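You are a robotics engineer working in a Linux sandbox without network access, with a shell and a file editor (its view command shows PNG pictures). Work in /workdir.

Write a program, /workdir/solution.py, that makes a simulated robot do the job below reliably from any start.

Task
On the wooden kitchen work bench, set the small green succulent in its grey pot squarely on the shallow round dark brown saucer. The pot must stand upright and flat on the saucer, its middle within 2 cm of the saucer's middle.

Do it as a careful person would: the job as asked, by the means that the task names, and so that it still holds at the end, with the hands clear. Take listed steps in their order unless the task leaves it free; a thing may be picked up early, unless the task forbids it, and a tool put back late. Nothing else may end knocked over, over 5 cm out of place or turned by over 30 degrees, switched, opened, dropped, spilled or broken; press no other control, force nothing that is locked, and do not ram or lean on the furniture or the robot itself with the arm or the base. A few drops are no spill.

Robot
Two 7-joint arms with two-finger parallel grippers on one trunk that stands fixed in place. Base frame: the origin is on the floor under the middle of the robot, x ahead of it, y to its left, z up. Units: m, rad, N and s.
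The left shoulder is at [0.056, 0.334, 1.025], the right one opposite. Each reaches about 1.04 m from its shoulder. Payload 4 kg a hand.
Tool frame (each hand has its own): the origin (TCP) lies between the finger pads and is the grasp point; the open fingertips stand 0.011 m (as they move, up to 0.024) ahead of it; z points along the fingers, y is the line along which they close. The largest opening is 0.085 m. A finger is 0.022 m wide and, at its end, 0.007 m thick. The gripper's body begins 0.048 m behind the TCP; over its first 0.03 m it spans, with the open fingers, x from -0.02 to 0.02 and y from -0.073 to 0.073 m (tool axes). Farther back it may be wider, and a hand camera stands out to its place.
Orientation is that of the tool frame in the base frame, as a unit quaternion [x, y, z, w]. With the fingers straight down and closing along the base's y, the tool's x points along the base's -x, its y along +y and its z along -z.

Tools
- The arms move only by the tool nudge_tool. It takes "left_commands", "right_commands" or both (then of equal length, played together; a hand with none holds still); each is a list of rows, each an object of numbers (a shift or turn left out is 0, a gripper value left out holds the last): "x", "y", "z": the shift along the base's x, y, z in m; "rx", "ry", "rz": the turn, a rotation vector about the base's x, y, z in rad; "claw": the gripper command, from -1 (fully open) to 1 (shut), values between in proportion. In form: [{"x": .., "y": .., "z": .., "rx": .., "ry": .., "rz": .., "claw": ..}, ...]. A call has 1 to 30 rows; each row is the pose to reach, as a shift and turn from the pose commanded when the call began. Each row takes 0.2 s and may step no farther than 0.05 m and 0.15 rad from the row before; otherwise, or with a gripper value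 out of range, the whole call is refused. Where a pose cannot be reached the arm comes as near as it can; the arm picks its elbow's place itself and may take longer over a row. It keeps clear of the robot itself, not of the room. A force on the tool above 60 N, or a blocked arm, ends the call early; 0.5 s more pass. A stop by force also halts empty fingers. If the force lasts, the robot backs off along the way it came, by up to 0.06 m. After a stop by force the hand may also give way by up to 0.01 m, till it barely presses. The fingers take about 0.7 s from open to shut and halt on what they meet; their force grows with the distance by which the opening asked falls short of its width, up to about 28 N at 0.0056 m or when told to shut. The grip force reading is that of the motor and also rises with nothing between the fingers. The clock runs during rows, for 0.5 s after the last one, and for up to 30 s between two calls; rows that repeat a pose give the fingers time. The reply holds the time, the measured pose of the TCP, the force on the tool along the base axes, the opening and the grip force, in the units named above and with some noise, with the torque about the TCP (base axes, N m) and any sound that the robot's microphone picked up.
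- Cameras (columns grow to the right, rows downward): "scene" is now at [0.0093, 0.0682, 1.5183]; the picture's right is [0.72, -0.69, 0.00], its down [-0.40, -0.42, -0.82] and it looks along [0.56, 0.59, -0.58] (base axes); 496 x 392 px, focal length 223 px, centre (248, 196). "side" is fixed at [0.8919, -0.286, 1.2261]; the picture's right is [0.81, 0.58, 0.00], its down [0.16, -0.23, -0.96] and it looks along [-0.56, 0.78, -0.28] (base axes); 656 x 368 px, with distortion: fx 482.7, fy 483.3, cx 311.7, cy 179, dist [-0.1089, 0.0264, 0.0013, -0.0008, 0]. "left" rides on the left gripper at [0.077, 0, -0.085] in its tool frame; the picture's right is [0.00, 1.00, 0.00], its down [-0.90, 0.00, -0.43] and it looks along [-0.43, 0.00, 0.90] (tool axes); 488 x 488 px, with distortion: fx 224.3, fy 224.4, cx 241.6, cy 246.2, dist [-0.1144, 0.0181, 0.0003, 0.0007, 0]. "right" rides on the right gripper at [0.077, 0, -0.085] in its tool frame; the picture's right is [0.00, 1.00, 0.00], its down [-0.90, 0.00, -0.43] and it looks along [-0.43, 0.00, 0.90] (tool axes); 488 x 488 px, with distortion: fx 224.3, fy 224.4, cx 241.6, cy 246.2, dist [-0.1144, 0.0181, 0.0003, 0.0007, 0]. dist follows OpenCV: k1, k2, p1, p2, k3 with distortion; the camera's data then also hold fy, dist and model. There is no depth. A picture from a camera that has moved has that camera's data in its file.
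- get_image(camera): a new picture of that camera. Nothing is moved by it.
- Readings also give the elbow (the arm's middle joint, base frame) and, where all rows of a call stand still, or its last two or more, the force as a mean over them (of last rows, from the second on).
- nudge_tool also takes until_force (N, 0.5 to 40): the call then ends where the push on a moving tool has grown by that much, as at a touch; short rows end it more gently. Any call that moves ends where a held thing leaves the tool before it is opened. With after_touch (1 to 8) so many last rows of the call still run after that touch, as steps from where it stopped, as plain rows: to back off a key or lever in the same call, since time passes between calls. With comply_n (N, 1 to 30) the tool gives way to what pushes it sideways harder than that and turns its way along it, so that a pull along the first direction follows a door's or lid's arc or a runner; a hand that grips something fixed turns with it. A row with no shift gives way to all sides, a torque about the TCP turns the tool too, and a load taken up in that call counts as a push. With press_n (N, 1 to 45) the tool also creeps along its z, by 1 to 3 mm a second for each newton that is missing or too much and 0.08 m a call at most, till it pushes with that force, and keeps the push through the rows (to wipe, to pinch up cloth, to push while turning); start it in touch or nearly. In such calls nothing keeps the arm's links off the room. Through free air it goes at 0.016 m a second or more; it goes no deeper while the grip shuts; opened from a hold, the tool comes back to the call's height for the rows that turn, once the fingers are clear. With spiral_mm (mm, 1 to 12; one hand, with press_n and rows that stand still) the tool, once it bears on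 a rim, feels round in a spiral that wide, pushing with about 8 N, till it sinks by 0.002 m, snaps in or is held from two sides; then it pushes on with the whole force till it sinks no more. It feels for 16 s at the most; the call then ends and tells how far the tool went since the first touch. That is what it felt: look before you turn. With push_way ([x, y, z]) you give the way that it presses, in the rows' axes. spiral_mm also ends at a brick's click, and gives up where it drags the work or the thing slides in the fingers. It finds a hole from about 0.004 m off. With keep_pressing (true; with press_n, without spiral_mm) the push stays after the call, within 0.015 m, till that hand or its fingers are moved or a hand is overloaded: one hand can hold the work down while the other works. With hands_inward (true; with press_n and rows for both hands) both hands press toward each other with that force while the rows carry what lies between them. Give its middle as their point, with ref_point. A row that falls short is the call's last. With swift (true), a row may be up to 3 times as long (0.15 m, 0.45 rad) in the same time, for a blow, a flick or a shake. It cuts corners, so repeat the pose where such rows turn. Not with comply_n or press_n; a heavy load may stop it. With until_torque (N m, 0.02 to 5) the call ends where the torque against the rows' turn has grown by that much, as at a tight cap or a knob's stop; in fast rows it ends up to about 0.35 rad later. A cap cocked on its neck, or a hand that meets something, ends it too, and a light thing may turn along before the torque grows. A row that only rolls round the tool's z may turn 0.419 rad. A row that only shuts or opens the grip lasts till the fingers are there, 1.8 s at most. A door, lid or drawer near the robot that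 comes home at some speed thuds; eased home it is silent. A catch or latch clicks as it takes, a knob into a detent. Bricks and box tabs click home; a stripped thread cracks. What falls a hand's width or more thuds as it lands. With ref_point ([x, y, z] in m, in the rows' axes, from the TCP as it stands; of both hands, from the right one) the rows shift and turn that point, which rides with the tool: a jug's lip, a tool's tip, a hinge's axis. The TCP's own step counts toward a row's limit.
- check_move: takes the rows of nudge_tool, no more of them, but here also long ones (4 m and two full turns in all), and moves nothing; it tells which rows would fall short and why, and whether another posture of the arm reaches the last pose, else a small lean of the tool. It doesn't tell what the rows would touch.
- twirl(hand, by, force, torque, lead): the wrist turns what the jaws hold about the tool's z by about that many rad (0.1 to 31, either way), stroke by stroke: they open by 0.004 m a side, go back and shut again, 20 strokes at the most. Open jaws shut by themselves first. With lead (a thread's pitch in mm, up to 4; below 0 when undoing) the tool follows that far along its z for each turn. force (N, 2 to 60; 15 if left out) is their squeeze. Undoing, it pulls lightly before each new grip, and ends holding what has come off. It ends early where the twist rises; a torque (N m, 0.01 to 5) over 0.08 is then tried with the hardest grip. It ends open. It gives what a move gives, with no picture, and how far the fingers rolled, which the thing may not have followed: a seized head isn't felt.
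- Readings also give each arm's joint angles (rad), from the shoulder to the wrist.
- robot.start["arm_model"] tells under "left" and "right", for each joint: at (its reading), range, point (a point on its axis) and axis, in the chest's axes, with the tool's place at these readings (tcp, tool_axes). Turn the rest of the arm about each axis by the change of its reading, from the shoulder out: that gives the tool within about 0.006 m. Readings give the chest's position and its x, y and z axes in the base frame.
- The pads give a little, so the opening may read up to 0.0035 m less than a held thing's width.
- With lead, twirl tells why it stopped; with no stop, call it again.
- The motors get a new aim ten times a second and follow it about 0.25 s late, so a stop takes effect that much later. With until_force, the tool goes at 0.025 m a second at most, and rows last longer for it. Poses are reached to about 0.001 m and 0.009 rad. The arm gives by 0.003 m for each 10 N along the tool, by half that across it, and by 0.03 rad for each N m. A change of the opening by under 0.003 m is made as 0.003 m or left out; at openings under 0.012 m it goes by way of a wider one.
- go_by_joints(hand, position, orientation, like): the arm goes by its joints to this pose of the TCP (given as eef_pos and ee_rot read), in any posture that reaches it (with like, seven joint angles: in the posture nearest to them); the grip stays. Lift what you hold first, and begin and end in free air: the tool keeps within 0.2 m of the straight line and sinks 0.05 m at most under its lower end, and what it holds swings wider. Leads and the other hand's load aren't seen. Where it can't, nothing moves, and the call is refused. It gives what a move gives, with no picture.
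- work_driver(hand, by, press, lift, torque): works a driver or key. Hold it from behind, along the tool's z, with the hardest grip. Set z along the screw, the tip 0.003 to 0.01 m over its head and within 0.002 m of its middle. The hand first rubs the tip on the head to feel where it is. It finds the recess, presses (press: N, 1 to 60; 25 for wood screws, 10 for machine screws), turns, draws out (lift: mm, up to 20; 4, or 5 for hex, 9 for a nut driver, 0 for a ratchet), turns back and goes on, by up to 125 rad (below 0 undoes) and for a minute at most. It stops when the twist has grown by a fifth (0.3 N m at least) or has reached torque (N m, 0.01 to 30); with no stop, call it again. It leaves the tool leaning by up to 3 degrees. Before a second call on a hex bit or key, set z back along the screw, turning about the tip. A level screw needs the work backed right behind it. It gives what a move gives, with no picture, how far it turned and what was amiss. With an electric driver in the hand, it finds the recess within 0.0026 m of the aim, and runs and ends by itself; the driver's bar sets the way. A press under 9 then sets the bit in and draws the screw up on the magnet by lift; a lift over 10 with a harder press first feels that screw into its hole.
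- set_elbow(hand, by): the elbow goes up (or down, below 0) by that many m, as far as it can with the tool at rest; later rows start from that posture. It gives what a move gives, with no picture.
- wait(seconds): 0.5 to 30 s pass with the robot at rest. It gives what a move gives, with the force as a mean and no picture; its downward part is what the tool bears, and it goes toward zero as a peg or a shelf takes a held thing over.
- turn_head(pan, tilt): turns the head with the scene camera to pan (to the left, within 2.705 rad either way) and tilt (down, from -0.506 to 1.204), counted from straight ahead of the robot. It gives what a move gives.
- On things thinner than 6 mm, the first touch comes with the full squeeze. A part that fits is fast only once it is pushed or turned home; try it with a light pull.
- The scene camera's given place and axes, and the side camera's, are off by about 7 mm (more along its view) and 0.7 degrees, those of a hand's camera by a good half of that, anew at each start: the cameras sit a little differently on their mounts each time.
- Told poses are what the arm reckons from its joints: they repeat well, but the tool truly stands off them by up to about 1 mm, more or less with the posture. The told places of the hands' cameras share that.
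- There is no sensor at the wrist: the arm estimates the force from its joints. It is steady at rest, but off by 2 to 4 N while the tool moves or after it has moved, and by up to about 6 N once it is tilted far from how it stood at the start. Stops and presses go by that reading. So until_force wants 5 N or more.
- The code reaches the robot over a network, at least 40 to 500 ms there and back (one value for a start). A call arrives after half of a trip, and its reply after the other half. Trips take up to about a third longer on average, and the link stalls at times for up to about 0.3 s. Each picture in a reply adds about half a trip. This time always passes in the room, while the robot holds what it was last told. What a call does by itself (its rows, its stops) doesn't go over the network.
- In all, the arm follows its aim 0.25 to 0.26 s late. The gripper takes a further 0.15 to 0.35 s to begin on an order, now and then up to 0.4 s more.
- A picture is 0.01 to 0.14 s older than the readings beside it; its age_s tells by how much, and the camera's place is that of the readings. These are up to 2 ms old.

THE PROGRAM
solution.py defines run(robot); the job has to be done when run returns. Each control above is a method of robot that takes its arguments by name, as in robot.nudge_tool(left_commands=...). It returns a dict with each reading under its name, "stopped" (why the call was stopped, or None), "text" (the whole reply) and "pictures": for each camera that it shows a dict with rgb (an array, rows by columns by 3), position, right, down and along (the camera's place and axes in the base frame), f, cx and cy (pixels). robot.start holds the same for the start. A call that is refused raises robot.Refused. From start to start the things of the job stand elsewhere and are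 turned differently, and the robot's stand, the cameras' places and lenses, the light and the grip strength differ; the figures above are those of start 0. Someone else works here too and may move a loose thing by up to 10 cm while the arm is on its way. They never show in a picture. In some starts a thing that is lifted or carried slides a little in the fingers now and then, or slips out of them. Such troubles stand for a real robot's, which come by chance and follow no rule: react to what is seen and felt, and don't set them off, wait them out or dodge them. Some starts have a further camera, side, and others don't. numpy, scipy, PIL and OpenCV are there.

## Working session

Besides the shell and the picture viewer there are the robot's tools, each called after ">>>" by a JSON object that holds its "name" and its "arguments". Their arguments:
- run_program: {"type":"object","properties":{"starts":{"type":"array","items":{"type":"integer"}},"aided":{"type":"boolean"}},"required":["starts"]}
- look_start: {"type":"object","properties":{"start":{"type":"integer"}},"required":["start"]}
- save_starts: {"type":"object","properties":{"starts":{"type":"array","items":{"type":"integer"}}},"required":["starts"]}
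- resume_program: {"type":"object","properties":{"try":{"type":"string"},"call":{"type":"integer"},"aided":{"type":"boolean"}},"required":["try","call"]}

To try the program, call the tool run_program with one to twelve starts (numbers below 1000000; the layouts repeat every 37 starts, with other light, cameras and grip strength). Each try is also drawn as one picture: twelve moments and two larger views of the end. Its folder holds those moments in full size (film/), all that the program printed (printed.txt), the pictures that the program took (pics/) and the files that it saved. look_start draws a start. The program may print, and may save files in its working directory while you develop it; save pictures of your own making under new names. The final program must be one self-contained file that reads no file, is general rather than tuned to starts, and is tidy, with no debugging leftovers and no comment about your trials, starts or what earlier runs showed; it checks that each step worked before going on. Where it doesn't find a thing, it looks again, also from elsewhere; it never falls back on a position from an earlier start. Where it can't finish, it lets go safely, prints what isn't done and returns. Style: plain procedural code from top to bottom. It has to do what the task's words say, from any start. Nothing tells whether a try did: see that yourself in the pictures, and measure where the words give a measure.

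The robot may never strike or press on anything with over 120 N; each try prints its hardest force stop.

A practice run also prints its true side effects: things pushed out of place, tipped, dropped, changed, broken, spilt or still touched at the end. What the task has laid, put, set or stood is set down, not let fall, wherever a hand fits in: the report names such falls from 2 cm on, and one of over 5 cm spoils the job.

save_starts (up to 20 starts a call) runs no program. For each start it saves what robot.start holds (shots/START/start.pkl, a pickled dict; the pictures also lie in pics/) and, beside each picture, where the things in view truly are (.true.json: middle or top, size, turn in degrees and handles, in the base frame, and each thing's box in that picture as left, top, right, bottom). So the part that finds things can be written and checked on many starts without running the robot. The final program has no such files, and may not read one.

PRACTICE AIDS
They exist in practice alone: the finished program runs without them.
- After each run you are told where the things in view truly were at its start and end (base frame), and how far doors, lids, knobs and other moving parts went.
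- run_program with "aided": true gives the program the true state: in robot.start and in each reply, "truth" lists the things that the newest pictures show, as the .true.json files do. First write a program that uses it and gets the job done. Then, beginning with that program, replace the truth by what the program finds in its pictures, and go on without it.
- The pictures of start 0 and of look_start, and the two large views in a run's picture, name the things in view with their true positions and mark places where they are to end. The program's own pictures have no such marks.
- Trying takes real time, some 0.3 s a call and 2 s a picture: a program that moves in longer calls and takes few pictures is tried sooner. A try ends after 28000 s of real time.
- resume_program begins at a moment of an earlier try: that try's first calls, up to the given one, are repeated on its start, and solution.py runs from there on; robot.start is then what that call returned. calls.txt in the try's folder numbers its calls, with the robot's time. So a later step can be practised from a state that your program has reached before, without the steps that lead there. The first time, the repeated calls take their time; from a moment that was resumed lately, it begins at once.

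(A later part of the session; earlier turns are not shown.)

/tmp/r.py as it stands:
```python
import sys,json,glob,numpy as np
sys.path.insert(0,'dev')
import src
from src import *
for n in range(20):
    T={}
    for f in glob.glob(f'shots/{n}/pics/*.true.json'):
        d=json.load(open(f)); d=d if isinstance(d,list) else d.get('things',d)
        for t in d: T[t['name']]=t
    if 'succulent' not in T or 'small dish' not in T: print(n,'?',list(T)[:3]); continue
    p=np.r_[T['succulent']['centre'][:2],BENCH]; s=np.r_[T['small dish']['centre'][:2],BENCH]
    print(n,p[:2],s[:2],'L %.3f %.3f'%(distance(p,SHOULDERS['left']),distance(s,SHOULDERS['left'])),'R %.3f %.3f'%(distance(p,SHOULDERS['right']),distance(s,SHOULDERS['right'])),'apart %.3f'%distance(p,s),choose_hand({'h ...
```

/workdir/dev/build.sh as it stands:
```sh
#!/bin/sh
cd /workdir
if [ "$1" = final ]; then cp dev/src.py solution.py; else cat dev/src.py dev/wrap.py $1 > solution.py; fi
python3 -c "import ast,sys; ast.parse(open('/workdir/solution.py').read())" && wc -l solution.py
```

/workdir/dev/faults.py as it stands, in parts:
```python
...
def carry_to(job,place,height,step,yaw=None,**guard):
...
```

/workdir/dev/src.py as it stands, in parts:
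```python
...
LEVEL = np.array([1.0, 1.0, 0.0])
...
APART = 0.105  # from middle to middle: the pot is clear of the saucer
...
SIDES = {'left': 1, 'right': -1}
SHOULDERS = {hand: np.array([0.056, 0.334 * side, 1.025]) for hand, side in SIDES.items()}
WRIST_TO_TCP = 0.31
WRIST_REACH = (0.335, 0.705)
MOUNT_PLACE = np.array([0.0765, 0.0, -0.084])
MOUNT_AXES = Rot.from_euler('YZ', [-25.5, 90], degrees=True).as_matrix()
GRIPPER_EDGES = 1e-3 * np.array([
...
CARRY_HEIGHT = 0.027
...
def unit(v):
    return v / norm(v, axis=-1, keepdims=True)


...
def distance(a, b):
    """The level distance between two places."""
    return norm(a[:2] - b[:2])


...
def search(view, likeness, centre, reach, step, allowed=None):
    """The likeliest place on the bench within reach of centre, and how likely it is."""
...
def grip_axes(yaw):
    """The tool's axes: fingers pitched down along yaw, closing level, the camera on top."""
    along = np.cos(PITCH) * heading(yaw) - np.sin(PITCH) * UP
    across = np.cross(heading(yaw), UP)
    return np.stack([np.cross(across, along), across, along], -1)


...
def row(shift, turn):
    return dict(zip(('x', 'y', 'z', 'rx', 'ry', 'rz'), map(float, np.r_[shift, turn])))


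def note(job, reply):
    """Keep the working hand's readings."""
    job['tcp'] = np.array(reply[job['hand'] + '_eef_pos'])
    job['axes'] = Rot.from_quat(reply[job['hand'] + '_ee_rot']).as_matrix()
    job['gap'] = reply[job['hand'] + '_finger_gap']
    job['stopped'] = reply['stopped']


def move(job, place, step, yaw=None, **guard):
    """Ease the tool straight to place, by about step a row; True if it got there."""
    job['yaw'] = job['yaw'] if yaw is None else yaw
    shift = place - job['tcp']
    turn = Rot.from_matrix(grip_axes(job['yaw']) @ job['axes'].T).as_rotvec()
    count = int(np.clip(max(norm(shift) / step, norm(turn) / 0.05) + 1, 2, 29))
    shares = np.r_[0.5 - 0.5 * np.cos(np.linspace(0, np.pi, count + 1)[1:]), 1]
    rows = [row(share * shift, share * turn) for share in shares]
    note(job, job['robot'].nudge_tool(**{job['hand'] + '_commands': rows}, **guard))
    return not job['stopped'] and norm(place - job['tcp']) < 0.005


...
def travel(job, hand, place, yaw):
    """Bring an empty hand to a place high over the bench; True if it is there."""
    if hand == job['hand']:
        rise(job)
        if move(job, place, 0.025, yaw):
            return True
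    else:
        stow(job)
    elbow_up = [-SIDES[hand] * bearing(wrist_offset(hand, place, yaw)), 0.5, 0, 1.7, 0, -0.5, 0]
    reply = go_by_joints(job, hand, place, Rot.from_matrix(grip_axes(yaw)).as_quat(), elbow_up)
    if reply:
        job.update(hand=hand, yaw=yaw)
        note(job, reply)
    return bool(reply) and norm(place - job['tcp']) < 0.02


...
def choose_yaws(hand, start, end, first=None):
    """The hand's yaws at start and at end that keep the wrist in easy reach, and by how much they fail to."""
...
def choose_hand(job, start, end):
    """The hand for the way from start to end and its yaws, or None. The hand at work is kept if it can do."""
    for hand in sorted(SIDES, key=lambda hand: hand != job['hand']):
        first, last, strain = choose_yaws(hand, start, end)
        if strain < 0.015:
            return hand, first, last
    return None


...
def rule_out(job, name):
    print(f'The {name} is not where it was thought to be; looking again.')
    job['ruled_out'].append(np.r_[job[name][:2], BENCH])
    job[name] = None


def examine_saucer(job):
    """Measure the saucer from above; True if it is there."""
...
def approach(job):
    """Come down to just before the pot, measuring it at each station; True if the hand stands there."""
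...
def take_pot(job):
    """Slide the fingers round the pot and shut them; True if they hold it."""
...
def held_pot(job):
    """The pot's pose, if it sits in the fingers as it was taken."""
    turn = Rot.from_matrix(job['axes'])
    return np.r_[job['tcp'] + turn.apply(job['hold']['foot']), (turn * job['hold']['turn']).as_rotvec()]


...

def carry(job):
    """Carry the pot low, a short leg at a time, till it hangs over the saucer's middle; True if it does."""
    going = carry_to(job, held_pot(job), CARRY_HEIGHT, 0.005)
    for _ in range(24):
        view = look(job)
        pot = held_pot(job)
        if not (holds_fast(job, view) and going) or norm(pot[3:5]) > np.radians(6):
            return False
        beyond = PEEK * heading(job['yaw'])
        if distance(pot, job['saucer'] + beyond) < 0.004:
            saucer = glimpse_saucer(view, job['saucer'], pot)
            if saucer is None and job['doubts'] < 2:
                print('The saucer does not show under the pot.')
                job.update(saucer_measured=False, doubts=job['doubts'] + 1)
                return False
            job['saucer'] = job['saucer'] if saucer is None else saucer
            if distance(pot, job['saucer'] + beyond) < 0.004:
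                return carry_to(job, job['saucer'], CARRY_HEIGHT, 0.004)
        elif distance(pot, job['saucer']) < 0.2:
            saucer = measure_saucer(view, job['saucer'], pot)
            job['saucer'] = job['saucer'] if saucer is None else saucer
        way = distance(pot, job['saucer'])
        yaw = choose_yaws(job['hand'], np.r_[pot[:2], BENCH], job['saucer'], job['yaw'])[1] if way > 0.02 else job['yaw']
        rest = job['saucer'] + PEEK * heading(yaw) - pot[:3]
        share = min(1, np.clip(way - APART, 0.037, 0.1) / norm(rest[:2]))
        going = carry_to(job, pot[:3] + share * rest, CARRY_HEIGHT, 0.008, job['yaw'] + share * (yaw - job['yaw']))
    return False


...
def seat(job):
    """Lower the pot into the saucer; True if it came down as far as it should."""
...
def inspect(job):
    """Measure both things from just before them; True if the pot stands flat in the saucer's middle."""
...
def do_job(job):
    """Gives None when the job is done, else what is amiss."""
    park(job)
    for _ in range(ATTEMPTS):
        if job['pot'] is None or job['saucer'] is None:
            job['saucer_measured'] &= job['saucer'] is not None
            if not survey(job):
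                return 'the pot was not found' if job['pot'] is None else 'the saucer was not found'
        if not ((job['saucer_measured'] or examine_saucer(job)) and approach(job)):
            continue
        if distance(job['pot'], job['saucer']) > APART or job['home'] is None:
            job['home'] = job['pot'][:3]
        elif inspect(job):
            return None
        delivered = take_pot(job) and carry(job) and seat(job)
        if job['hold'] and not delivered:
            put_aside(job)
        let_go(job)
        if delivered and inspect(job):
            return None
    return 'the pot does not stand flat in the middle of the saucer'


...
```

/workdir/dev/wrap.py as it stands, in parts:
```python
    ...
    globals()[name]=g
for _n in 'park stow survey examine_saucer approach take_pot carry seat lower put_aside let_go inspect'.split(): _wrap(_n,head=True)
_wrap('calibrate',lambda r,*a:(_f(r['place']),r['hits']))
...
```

```bash
cd /workdir; grep -v -e ' search ' -e fit_outline runs/008_start8/trace.txt | sed -n '/take_pot/,$p' | cut -c1-170 | head -130
```

```text
  31.7 > take_pot
  35.9   nudge_tool 14 l [0.9455, 0.1187, 0.8877] F [2.4, 1.7, -0.3] gap 0.0852    
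  37.7   nudge_tool 1 l [0.9455, 0.1187, 0.8882] F [2.4, 1.6, -0.6] gap 0.0828   q [0.17, 1.13, -0.13, 1.09, -0.07, -0.19, 0.19] 
  37.7   PIC 7 left pot ([0.95, 0.116, 0.902], 0, 0.85) dish ([0.594, -0.182, 0.86], 0)
  37.7 < take_pot True
  37.7 > carry
  40.8   nudge_tool 7 l [0.9462, 0.119, 0.9174] F [4.3, 1.6, 4.7] gap 0.0816    
  40.8   PIC 8 left pot ([0.951, 0.117, 0.902], 0, 0.85) dish ([0.594, -0.182, 0.86], 0)
  40.8   holds_fast (False, 'area', 0.57, 'mid', '[-5.6, 20.3]', 'held', 'err [1.3, 1.3, 29.9]')
  40.8 < carry False
  40.8 > put_aside
  40.8   > lower
  43.0     nudge_tool 19 l [0.9462, 0.119, 0.9174] F [2.9, 1.8, 2.6] gap 0.0816 STOP stopped in row 6 (left hand): the force on the tool changed by as much as was asked; 
  43.0   < lower 0.030111187834129027
  43.0 > let_go
  44.1   nudge_tool 1 l [0.946, 0.1188, 0.9174] F [2.9, 0.2, 0.4] gap 0.0852   q [0.16, 1.08, -0.13, 1.09, -0.07, -0.16, 0.19] 
  47.0   nudge_tool 11 l [0.8875, 0.1342, 0.9167] F [4.3, -0.1, 0.4] gap 0.0852    
  47.0 > approach
  47.0   choose_hand ('left', '[-12.0, -42.0]')
  49.8   nudge_tool 10 l [0.8455, 0.1455, 1.0908] F [4.0, 1.7, -0.8] gap 0.0852    
  51.2   nudge_tool 3 l [0.8346, 0.1419, 1.0894] F [4.3, 0.9, 0.1] gap 0.0852    
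  51.2   PIC 9 left pot ([0.951, 0.117, 0.902], 0, 0.85) dish ([0.594, -0.182, 0.86], 0)
  51.2   measure_pot ('err [1.7, 2.2, -0.0]', '[0.0, 0.0]')
  54.0   nudge_tool 9 l [0.8355, 0.1438, 1.0001] F [2.6, 0.7, 0.2] gap 0.0852    
  54.0   PIC 10 left pot ([0.951, 0.117, 0.902], 0, 0.85) dish ([0.594, -0.182, 0.86], 0)
  54.0   measure_pot ('err [1.6, 0.7, -0.2]', '[0.0, -0.0]')
  56.0   nudge_tool 5 l [0.8449, 0.1391, 0.9599] F [3.4, 0.4, 0.1] gap 0.0852    
  56.0   PIC 11 left pot ([0.951, 0.117, 0.902], 0, 0.85) dish ([0.594, -0.182, 0.86], 0)
  56.0   measure_pot ('err [1.1, 1.5, 0.1]', '[0.0, 0.0]')
  58.8   nudge_tool 5 l [0.8641, 0.1358, 0.9256] F [5.9, -1.2, -0.2] gap 0.0852    
  58.8   PIC 12 left pot ([0.951, 0.117, 0.902], 0, 0.85) dish ([0.594, -0.182, 0.86], 0)
  58.8   measure_pot ('err [1.0, 1.3, -0.0]', '[0.0, -0.0]')
  61.4   nudge_tool 4 l [0.8887, 0.1313, 0.8996] F [3.7, 0.6, 0.7] gap 0.0852    
  61.4   PIC 13 left pot ([0.951, 0.117, 0.902], 0, 0.85) dish ([0.594, -0.182, 0.86], 0)
  61.4   measure_pot ('err [0.8, 1.5, 0.2]', '[0.0, 0.0]')
  61.4 < approach True
  61.4 > take_pot
  65.5   nudge_tool 13 l [0.9461, 0.1195, 0.8874] F [3.7, 1.1, 0.4] gap 0.0852    
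  67.3   nudge_tool 1 l [0.946, 0.1192, 0.8875] F [3.6, 1.4, 0.7] gap 0.0828   q [0.25, 1.12, 0.02, 1.09, -0.14, -0.21, 0.1] 
  67.3   PIC 14 left pot ([0.951, 0.117, 0.902], 0, 0.85) dish ([0.594, -0.182, 0.86], 0)
  67.3 < take_pot True
  67.3 > carry
  69.7   nudge_tool 7 l [0.9455, 0.1194, 0.9137] F [2.9, 1.2, -3.2] gap 0.0828    
  69.7   PIC 15 left pot ([0.951, 0.117, 0.929], 0, 0.876) dish ([0.594, -0.182, 0.86], 0)
  69.7   holds_fast (True, 'area', 1.01, 'mid', '[0.1, 0.2]', 'held', 'err [0.3, 1.9, 0.5]')
  73.4   nudge_tool 14 l [0.8707, 0.0537, 0.9143] F [3.8, 2.0, -3.6] gap 0.0828    
  73.4   PIC 16 left pot ([0.876, 0.051, 0.929], 0, 0.876) dish ([0.594, -0.182, 0.86], 0)
  73.4   holds_fast (True, 'area', 1.0, 'mid', '[0.3, 0.3]', 'held', 'err [0.3, 1.7, 0.8]')
  77.2   nudge_tool 14 l [0.7949, -0.0119, 0.9142] F [4.2, 2.1, -3.3] gap 0.082    
  77.2   PIC 17 left pot ([0.799, -0.014, 0.927], 1, 0.874) dish ([0.594, -0.182, 0.86], 0)
  77.2   holds_fast (True, 'area', 1.0, 'mid', '[-0.6, 5.1]', 'held', 'err [1.5, 0.4, 3.0]')
  80.9   nudge_tool 14 l [0.7195, -0.0776, 0.915] F [3.5, 1.0, -2.1] gap 0.0816    
  80.9   PIC 18 left pot ([0.722, -0.079, 0.927], 2, 0.874) dish ([0.594, -0.182, 0.86], 0)
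  80.9   holds_fast (False, 'area', 1.02, 'mid', '[-1.2, 10.1]', 'held', 'err [2.7, -0.5, 3.9]')
  80.9 < carry False
  80.9 > put_aside
  80.9   > lower
  84.9     nudge_tool 18 l [0.7197, -0.0779, 0.8905] F [2.7, -0.3, -1.1] gap 0.0816 STOP stopped in row 15 (left hand): the force on the tool changed by as much as was as
  84.9   < lower 0.0034476318840379605
  84.9 > let_go
  86.2   nudge_tool 1 l [0.7198, -0.0779, 0.8906] F [2.7, -0.6, 0.0] gap 0.0852   q [0.48, 0.9, -0.13, 1.68, -0.09, -0.58, 0.17] 
  89.4   nudge_tool 12 l [0.6683, -0.0464, 0.8908] F [3.7, 1.2, -0.7] gap 0.0852    
  89.4 > approach
  89.4   choose_hand ('left', '[-33.0, -42.0]')
  92.5   nudge_tool 12 l [0.6255, -0.0207, 1.0898] F [3.9, 2.4, -0.5] gap 0.0852    
  93.8   nudge_tool 3 l [0.6245, -0.0151, 1.0896] F [3.4, 1.3, 0.6] gap 0.0852    
  93.8   PIC 19 left pot ([0.722, -0.08, 0.902], 0, 0.85) dish ([0.594, -0.182, 0.86], 0)
  93.8   measure_pot ('err [0.5, 1.0, -0.1]', '[0.0, -0.0]')
  96.6   nudge_tool 9 l [0.6217, -0.0147, 0.9998] F [3.3, 2.9, 0.9] gap 0.0852    
  96.6   PIC 20 left pot ([0.722, -0.08, 0.902], 0, 0.85) dish ([0.594, -0.182, 0.86], 0)
  96.6   measure_pot ('err [1.4, 0.7, 0.2]', '[0.0, -0.0]')
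  98.6   nudge_tool 5 l [0.6315, -0.0202, 0.9609] F [3.0, 2.3, 0.1] gap 0.0852    
  98.6   PIC 21 left pot ([0.722, -0.08, 0.902], 0, 0.85) dish ([0.594, -0.182, 0.86], 0)
  98.6   measure_pot ('err [0.9, 0.8, 0.1]', '[0.0, -0.0]')
 101.4   nudge_tool 5 l [0.6474, -0.0314, 0.9247] F [3.6, 1.9, 0.1] gap 0.0852    
 101.4   PIC 22 left pot ([0.722, -0.08, 0.902], 0, 0.85) dish ([0.594, -0.182, 0.86], 0)
 101.4   measure_pot ('err [0.6, 0.6, 0.1]', '[0.0, -0.0]')
 104.0   nudge_tool 4 l [0.6683, -0.0447, 0.9002] F [4.9, 0.6, -0.4] gap 0.0852    
 104.0   PIC 23 left pot ([0.722, -0.08, 0.902], 0, 0.85) dish ([0.594, -0.182, 0.86], 0)
 104.0   measure_pot ('err [0.3, 0.9, 0.5]', '[0.0, 0.0]')
 104.0 < approach True
 104.0 > take_pot
 108.2   nudge_tool 14 l [0.7175, -0.0768, 0.8874] F [2.1, 0.7, 0.1] gap 0.0852    
 110.0   nudge_tool 1 l [0.7174, -0.0769, 0.8875] F [2.1, 0.8, 0.0] gap 0.0812   q [0.43, 0.91, -0.17, 1.69, -0.02, -0.59, 0.16] 
 110.0   PIC 24 left pot ([0.722, -0.08, 0.902], 0, 0.85) dish ([0.594, -0.182, 0.86], 0)
 110.0 < take_pot True
 110.0 > carry
 112.4   nudge_tool 7 l [0.717, -0.0775, 0.914] F [2.3, 1.3, -3.2] gap 0.0812    
 112.4   PIC 25 left pot ([0.721, -0.081, 0.929], 0, 0.876) dish ([0.594, -0.182, 0.86], 0)
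 112.4   holds_fast (True, 'area', 1.0, 'mid', '[0.1, -0.1]', 'held', 'err [1.1, 1.2, 0.9]')
 112.4   measure_saucer None
 115.2   nudge_tool 9 l [0.6747, -0.1153, 0.9142] F [4.5, 1.0, -2.1] gap 0.0812    
 115.2   PIC 26 left pot ([0.679, -0.119, 0.929], 0, 0.876) dish ([0.594, -0.182, 0.86], 0)
 115.2   holds_fast (True, 'area', 1.0, 'mid', '[0.1, 0.1]', 'held', 'err [0.3, 1.3, 0.9]')
 115.2   measure_saucer err [1.0, 1.2, 0.0]
 115.2   FAULT ('drop', 0.075)
 117.2   nudge_tool 5 l [0.6499, -0.1333, 0.914] F [3.7, 1.3, -1.7] gap 0.0812    
 118.5   nudge_tool 1 l [0.6501, -0.1335, 0.9146] F [4.5, 1.9, -0.1] gap 0.0852   q [0.59, 0.82, -0.14, 1.78, -0.16, -0.6, 0.2] 
 120.3   nudge_tool 1 l [0.6503, -0.133, 0.9141] F [3.8, 1.5, -0.9] gap 0.0828   q [0.59, 0.82, -0.14, 1.78, -0.16, -0.6, 0.2] 
 121.6   nudge_tool 3 l [0.6468, -0.1383, 0.9144] F [5.1, 3.3, -1.3] gap 0.0828    
 121.6   PIC 27 left pot ([0.652, -0.143, 0.905], 6, 0.849) dish ([0.593, -0.187, 0.876], 37)
 121.6   holds_fast (False, 'area', 0.64, 'mid', '[-3.4, 15.6]', 'held', 'err [-0.5, 2.1, 28.1]')
 121.6 < carry False
 121.6 > put_aside
 121.6   > lower
 123.8     nudge_tool 18 l [0.6468, -0.1385, 0.9143] F [5.7, 3.5, 0.7] gap 0.0828 STOP stopped in row 6 (left hand): the force on the tool changed by as much as was asked
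 123.8   < lower 0.027329566643447434
 123.8 > let_go
 125.3   nudge_tool 1 l [0.6458, -0.1389, 0.9142] F [5.3, 2.4, -1.7] gap 0.0852   q [0.57, 0.83, -0.16, 1.78, -0.11, -0.59, 0.2] 
 128.4   nudge_tool 12 l [0.5994, -0.1015, 0.9137] F [4.6, -0.8, -0.7] gap 0.0852    
 128.4 > examine_saucer
 128.4   choose_hand ('left', '[-39.0, -42.0]')
 131.3   nudge_tool 11 l [0.5641, -0.0745, 1.0904] F [3.6, 1.4, -0.6] gap 0.0852    
 132.7   nudge_tool 4 l [0.5064, -0.1003, 1.0904] F [4.5, 1.6, -0.3] gap 0.0852    
 132.7   PIC 28 left pot ([0.651, -0.142, 0.905], 6, 0.848) dish ([0.593, -0.187, 0.876], 36)
 132.7   measure_pot ('err [-3.6, -0.1, 7.4]', '[-1.4, 5.3]')
 132.7   measure_saucer None
 134.7   nudge_tool 4 l [0.5055, -0.1022, 1.1497] F [3.9, 1.9, -0.2] gap 0.0852    
 134.7   PIC 29 left pot ([0.651, -0.142, 0.905], 6, 0.848) dish ([0.593, -0.187, 0.876], 36)
 134.7   measure_pot ('err [-2.6, 0.8, 7.4]', '[0.6, 5.1]')
 134.7   measure_saucer None
 134.7 < examine_saucer False
 134.7 > survey
 134.7   > stow
 144.0     go_by_joints 0 l [0.1194, 0.698, 1.1795] F [1.1, 1.2, 0.9] gap 0.0852   q [-1.2, 0.14, 0.27, 1.28, -0.04, 1.72, 2.7] 
 145.2   PIC 30 scene pot ([0.651, -0.142, 0.905], 6, 0.848) dish ([0.593, -0.187, 0.876], 36)
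 147.2   PIC 31 scene pot ([0.651, -0.142, 0.905], 6, 0.848) dish ([0.593, -0.187, 0.876], 36)
 149.7   PIC 32 scene pot ([0.651, -0.142, 0.905], 6, 0.848) dish ([0.593, -0.187, 0.876], 36)
 151.8   PIC 33 scene pot ([0.651, -0.142, 0.905], 6, 0.848) dish ([0.593, -0.187, 0.876], 36)
 151.8   > stow
```

```bash
cd /workdir; cat > solution.py <<'EOF'
import numpy as np
S=np.array([0.056,0.334])
def show(tag,r):
    p=np.array(r['left_eef_pos'])
    print(tag,r['left_eef_pos'],'reach',round(float(np.linalg.norm(p[:2]-S)),3),r['left_ee_rot'],r['left_joint angles'][:4],r['text'][r['text'].index('stops so far'):] if 'stops so far' in r['text'] else r['text'][r['text'].index('head pan'):])
def go(robot,d,n=8):
    return robot.nudge_tool(left_commands=[dict(zip('xyz',map(float,np.array(d)*s))) for s in np.r_[np.linspace(0,1,n+1)[1:],1]])
def run(robot):
    u=np.array([0.978,-0.208,0])
    show('side',go(robot,[0.035,0.17,0],14))
    show('down',go(robot,[0,0,-0.012]))
    show('turn',robot.nudge_tool(left_commands=[{'rz':0.04*i} for i in range(1,6)]))
    u=np.array([1,0,0])
    for i in range(7): show('out',go(robot,0.01*u,3))
    show('far',go(robot,0.03*u))
    show('back',go(robot,-0.03*u))
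EOF
grep -n -e 'PIC' runs/00[678]*/trace.txt | python3 -c "
import sys,re,numpy as np
last={}
for l in sys.stdin:
    run=l.split('/')[1]; m=re.search(r'PIC (\d+) \w+ pot \(\[([-\d.]+), ([-\d.]+)',l)
    if not m: continue
    p=np.array([float(m[2]),float(m[3])])
    if run in last and int(m[1])<=6 and np.linalg.norm(p-last[run])>0.01: print(run,m[1],last[run],p,np.linalg.norm(p-last[run]).round(3))
    last[run]=p
"
```

```text
007_start4 3 [0.935 0.102] [0.864 0.128] 0.076
008_start16 3 [0.827 0.081] [0.893 0.055] 0.071
008_start16 4 [0.893 0.055] [0.916 0.046] 0.025
008_start6 4 [0.912 0.157] [0.844 0.084] 0.1
008_start7 4 [0.969 0.061] [1.034 0.132] 0.096
```

>>> {"name": "resume_program", "arguments": {"try": "008_start7", "call": 22, "aided": false}}

```text
start 7: the program ran to its end; ended at 58 s after 12 calls; force stops 0; side effects: none; picture: runs/011_start7/film.png
truly, at the start (base frame, m): succulent middle [0.969, 0.061, 0.902], turned 114.0 degrees; small dish middle [0.785, -0.007, 0.86], turned 20.0 degrees; coffee mill crank middle [0.79, -0.412, 1.039], turned to 0.0 degrees (shut 0.0, open 360.0)
truly, at the end (base frame, m): succulent middle [1.034, 0.132, 0.902], turned 111.0 degrees; small dish middle [0.785, -0.007, 0.86], turned 20.0 degrees; bamboo tea whisk middle [1.213, 0.054, 0.905], turned -45.0 degrees; matcha bowl middle [1.308, 0.128, 0.888], turned -45.0 degrees; second bench drawer middle [1.052, 0.041, 0.704], slid to 0.0 (shut 0.0, open 0.4); tea cup middle [1.386, 0.234, 0.889], turned -45.0 degrees; first bench drawer middle [1.366, 0.356, 0.704], slid to 0.0 (shut 0.0, open 0.4); teapot middle [1.115, -0.059, 0.887], turned 105.0 degrees; green tea bag middle [1.202, -0.049, 0.854], turned -35.0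 degrees; rice cooker lid release button middle [1.292, 0.003, 0.945], slid to -0.0 (shut 0.0, open 0.002); rice cooker cancel button middle [1.334, 0.02, 0.98], slid to -0.0 (shut 0.0, open 0.002); rice cooker menu button middle [1.305, -0.01, 0.98], slid to -0.0 (shut 0.0, open 0.002); rice cooker cook button middle [1.275, -0.04, 0.98], slid to -0.0 (shut 0.0, open 0.002)
truly, parts that move: coffee mill crank turns from 0 (shut) to 360 (open) degrees: 0 at the start, 0 to 0 on the way, 0 at the end; kitchen scale tare button slides from 0 (shut) to 2 (open) mm: -0 at the start, -0 to -0 on the way, -0 at the end; second bench drawer slides from 0 (shut) to 400 (open) mm: 0 at the start, 0 to 0 on the way, 0 at the end; rice cooker cook button slides from 0 (shut) to 2 (open) mm: -0 at the start, -0 to -0 on the way, -0 at the end; rice cooker lid release button slides from 0 (shut) to 2 (open) mm: -0 at the start, -0 to -0 on the way, -0 at the end; rice cooker menu button slides from 0 (shut) to 2 (open) mm: -0 at the start, -0 to -0 on the way, -0 at the end; rice cooker cancel button slides from 0 (shut) to 2 (open) mm: -0 at the start, -0 to -0 on the way, -0 at the end; first bench drawer slides from 0 (shut) to 400 (open) mm: 0 at the start, 0 to 0 on the way, 0 at the end
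side [1.0076, 0.3163, 0.9001] reach 0.952 [0.838, -0.086, 0.535, 0.056] [-0.244, 1.278, -0.56, 0.813] head pan, tilt: [0.202, 0.749]
down [1.0073, 0.3156, 0.888] reach 0.951 [0.838, -0.086, 0.535, 0.056] [-0.246, 1.297, -0.567, 0.815] head pan, tilt: [0.202, 0.749]
turn [1.0074, 0.3158, 0.8887] reach 0.952 [0.842, -0.004, 0.539, 0.004] [-0.002, 1.21, -0.04, 0.878] head pan, tilt: [0.202, 0.749]
out [1.0171, 0.3156, 0.8874] reach 0.961 [0.843, -0.005, 0.538, 0.004] [0.009, 1.237, -0.017, 0.812] head pan, tilt: [0.202, 0.749]
out [1.0267, 0.3157, 0.8877] reach 0.971 [0.843, -0.005, 0.538, 0.004] [0.014, 1.265, 0.003, 0.744] head pan, tilt: [0.202, 0.749]
out [1.0372, 0.3155, 0.8884] reach 0.981 [0.843, -0.005, 0.538, 0.004] [0.023, 1.299, 0.03, 0.66] head pan, tilt: [0.202, 0.749]
out [1.0473, 0.3148, 0.8882] reach 0.991 [0.843, -0.005, 0.538, 0.004] [0.03, 1.339, 0.063, 0.565] head pan, tilt: [0.202, 0.749]
out [1.0571, 0.3159, 0.8877] reach 1.001 [0.843, -0.005, 0.538, 0.004] [0.031, 1.384, 0.096, 0.459] head pan, tilt: [0.202, 0.749]
out [1.0674, 0.3158, 0.888] reach 1.012 [0.843, -0.005, 0.538, 0.004] [0.031, 1.447, 0.143, 0.307] head pan, tilt: [0.202, 0.749]
out [1.076, 0.3158, 0.8885] reach 1.02 [0.842, -0.001, 0.539, 0.001] [0.019, 1.567, 0.227, 0.019] head pan, tilt: [0.202, 0.749]
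far [1.0759, 0.3159, 0.8884] reach 1.02 [0.842, -0.001, 0.539, 0.001] [0.019, 1.567, 0.227, 0.021] head pan, tilt: [0.202, 0.749]
back [1.0458, 0.315, 0.8881] reach 0.99 [0.842, -0.005, 0.539, 0.004] [0.028, 1.332, 0.058, 0.581] head pan, tilt: [0.202, 0.749]
```

```bash
cd /workdir; cp dev/src.py dev/src_v8.py; python3 - <<'EOF'
s=open('dev/src.py').read()
def rep(a,b):
    global s
    assert s.count(a)==1,(s.count(a),a)
    s=s.replace(a,b)
rep('''WRIST_REACH = (0.335, 0.705)
''','''WRIST_REACH = (0.335, 0.705)
LOADED_REACH = 0.94  # level from the shoulder; much farther out the arm may not bear the pot
''')
rep('''def move(job, place, step, yaw=None, **guard):
    """Ease the tool straight to place, by about step a row; True if it got there."""
    job['yaw'] = job['yaw'] if yaw is None else yaw
    shift = place - job['tcp']
    turn = Rot.from_matrix(grip_axes(job['yaw']) @ job['axes'].T).as_rotvec()
    count = int(np.clip(max(norm(shift) / step, norm(turn) / 0.05) + 1, 2, 29))
    shares = np.r_[0.5 - 0.5 * np.cos(np.linspace(0, np.pi, count + 1)[1:]), 1]
    rows = [row(share * shift, share * turn) for share in shares]
    note(job, job['robot'].nudge_tool(**{job['hand'] + '_commands': rows}, **guard))
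    return not job['stopped'] and norm(place - job['tcp']) < 0.005
''','''def ease(job, shift, turn, step, **guard):
    """Shift and turn the tool with a soft start and end, by about step a row."""
    count = int(np.clip(max(norm(shift) / step, norm(turn) / 0.05) + 1, 2, 29))
    shares = np.r_[0.5 - 0.5 * np.cos(np.linspace(0, np.pi, count + 1)[1:]), 1]
    rows = [row(share * shift, share * turn) for share in shares]
    note(job, job['robot'].nudge_tool(**{job['hand'] + '_commands': rows}, **guard))


def move(job, place, step, yaw=None, **guard):
    """Take the tool straight to place; True if it got there."""
    job['yaw'] = job['yaw'] if yaw is None else yaw
    turn = Rot.from_matrix(grip_axes(job['yaw']) @ job['axes'].T).as_rotvec()
    ease(job, place - job['tcp'], turn, step, **guard)
    if job['stopped']:
        return False
    if norm(place - job['tcp']) < 0.005:
        return True
    ease(job, job['tcp'] - place, np.zeros(3), step)  # take back the rest, or the arm would spring on once it is free
    return False
''')
rep('''    """The hand for the way from start to end and its yaws, or None. The hand at work is kept if it can do."""
    for hand in sorted(SIDES, key=lambda hand: hand != job['hand']):
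        first, last, strain = choose_yaws(hand, start, end)
        if strain < 0.015:
            return hand, first, last
    return None
''','''    """The hand for the way from start to end and its yaws, or None. The hand at work is kept if it does as well."""
    choices = []
    for hand in SIDES:
        first, last, strain = choose_yaws(hand, start, end)
        at_start, at_end = [max(0, distance(place, SHOULDERS[hand]) - LOADED_REACH) for place in (start, end)]
        if strain < 0.03:
            choices.append((strain + at_start + 3 * at_end + 0.01 * (hand != job['hand']), hand, first, last))
    return min(choices)[1:] if choices else None
''')
rep('''                return True
    rule_out(job, 'saucer')
    return False
''','''                return True
    return False
''')
rep('''def carry(job):
    """Carry the pot low, a short leg at a time, till it hangs over the saucer's middle; True if it does."""
    going = carry_to(job, held_pot(job), CARRY_HEIGHT, 0.005)
''','''def lift(job):
    """Lift the pot; True if it rose. Where the stretched arm can't bear it, slide it toward the saucer first."""
    for _ in range(4):
        if carry_to(job, held_pot(job), CARRY_HEIGHT, 0.005):
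            return True
        print('The arm does not lift the pot here.')
        way = (job['saucer'] - held_pot(job)[:3]) * LEVEL
        if norm(way) < APART + 0.005:
            break
        carry_to(job, held_pot(job)[:3] + min(norm(way) - APART, 0.06) * unit(way), 0.003, 0.005)
    return False


def carry(job):
    """Carry the pot low, a short leg at a time, till it hangs over the saucer's middle; True if it does."""
    going = lift(job)
''')
rep('''        if not ((job['saucer_measured'] or examine_saucer(job)) and approach(job)):
            continue
        if distance(job['pot'], job['saucer']) > APART or job['home'] is None:
            job['home'] = job['pot'][:3]
        elif inspect(job):
            return None
        delivered = take_pot(job) and carry(job) and seat(job)
''','''        in_the_way = job['home'] is not None and distance(job['pot'], job['saucer']) < APART
        if not (job['saucer_measured'] or examine_saucer(job) or in_the_way):
            rule_out(job, 'saucer')
            continue
        if not approach(job):
            continue
        if distance(job['pot'], job['saucer']) > APART or job['home'] is None:
            job['home'] = job['pot'][:3]
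        elif inspect(job):
            return None
        delivered = take_pot(job) and job['saucer_measured'] and carry(job) and seat(job)
''')
open('dev/src.py','w').write(s)
EOF
sed -i "s/take_pot carry seat/take_pot lift carry seat/" dev/wrap.py
python3 /tmp/r.py | cut -c1-120 | awk '{print $1,$(NF-2)}' | tr '\n' ' '
cat > /tmp/extra.py <<'EOF'
_PLAN={7:[('belief',0.07,0.04,-0.03)],8:[('drop',0.075)],14:[('lose',0.06)],13:[('drop',0.085)],10:[('drop',0.065)],3:[('drop',0.07)],18:[('belief',0.07,0.04,-0.03)]}
EOF
cat dev/faults.py >> /tmp/extra.py; dev/build.sh /tmp/extra.py; cat dev/sum.py
```

```text
0 ('left', 1 ('left', 2 ('left', 3 ('left', 4 ('left', 5 ('left', 6 ('left', 7 ('left', 8 ('left', 9 ('left', 10 ('left', 11 ('left', 12 ('left', 13 ('left', 14 ('left', 15 ('left', 16 ('left', 17 ('left', 18 ('left', 19 ('left', 858 solution.py
import sys,glob,re,numpy as np
for f in sorted(glob.glob(f'/workdir/runs/{sys.argv[1]}/trace.txt')):
    T=open(f).read().split('\n'); out=[]; last=None; holds=[]; lastpic=''
    def flush():
        if holds:
            a=np.array(holds); out.append(f'hold x{len(a)} area {a[:,0].min():.2f}-{a[:,0].max():.2f} mid {a[:,1].max():.1f}'); holds.clear()
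    for k,l in enumerate(T):
        s=l[7:].strip()
        if s.startswith('PIC'): lastpic=s
        if s.startswith('holds_fast'):
            v=eval(s[11:]); mid=np.linalg.norm(eval(v[4]))
            if v[0]: holds.append((float(v[2]),mid))
            else: flush(); out.append(f'SLID {v[2]} {mid:.0f} {v[6]} #{lastpic.split()[1]}')
        elif s.startswith('glimpse'): flush(); out.append('glimpse '+s[15:]+' '+re.sub(r".*'', ",'(',T[k-1]))
        elif s.startswith('measure_saucer') and 'None' not in s: last=s[15:]
        elif s.startswith('< examine'): out.append('exam '+str(last)+s[16:])
        elif s.startswith('< approach'): out.append('appr '+[x for x in T[:k] if 'measure_pot' in x][-1].split("'")[1]+s[10:])
        elif s.startswith('< lower'): flush(); out.append(f'touch {1e3*float(s[8:]):.1f}')
        elif s.startswith('< inspect'): out.append('insp'+s[9:]+' '+re.sub(r"^PIC \d+ \w+ ",'',lastpic))
        elif s.startswith('> put_aside') or s.startswith('< take_pot False') or s.startswith('< survey') and k>12: flush(); out.append(s)
        elif 'SHORT' in s or 'SOUND' in s or ('STOP' in s and '< lower' not in T[k+1]): out.append('!!'+s[:200])
        elif s.startswith('search') and k<8: out.append(s.split("'")[1]+s[s.rindex(','):-1])
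        elif s.startswith('calibrate'): out.append('cal'+s[s.rindex(','):-1])
    print(f.split('/')[-2],'; '.join(out).replace('err ','').replace(', 0.0]',']').replace('np.float64',''))
```

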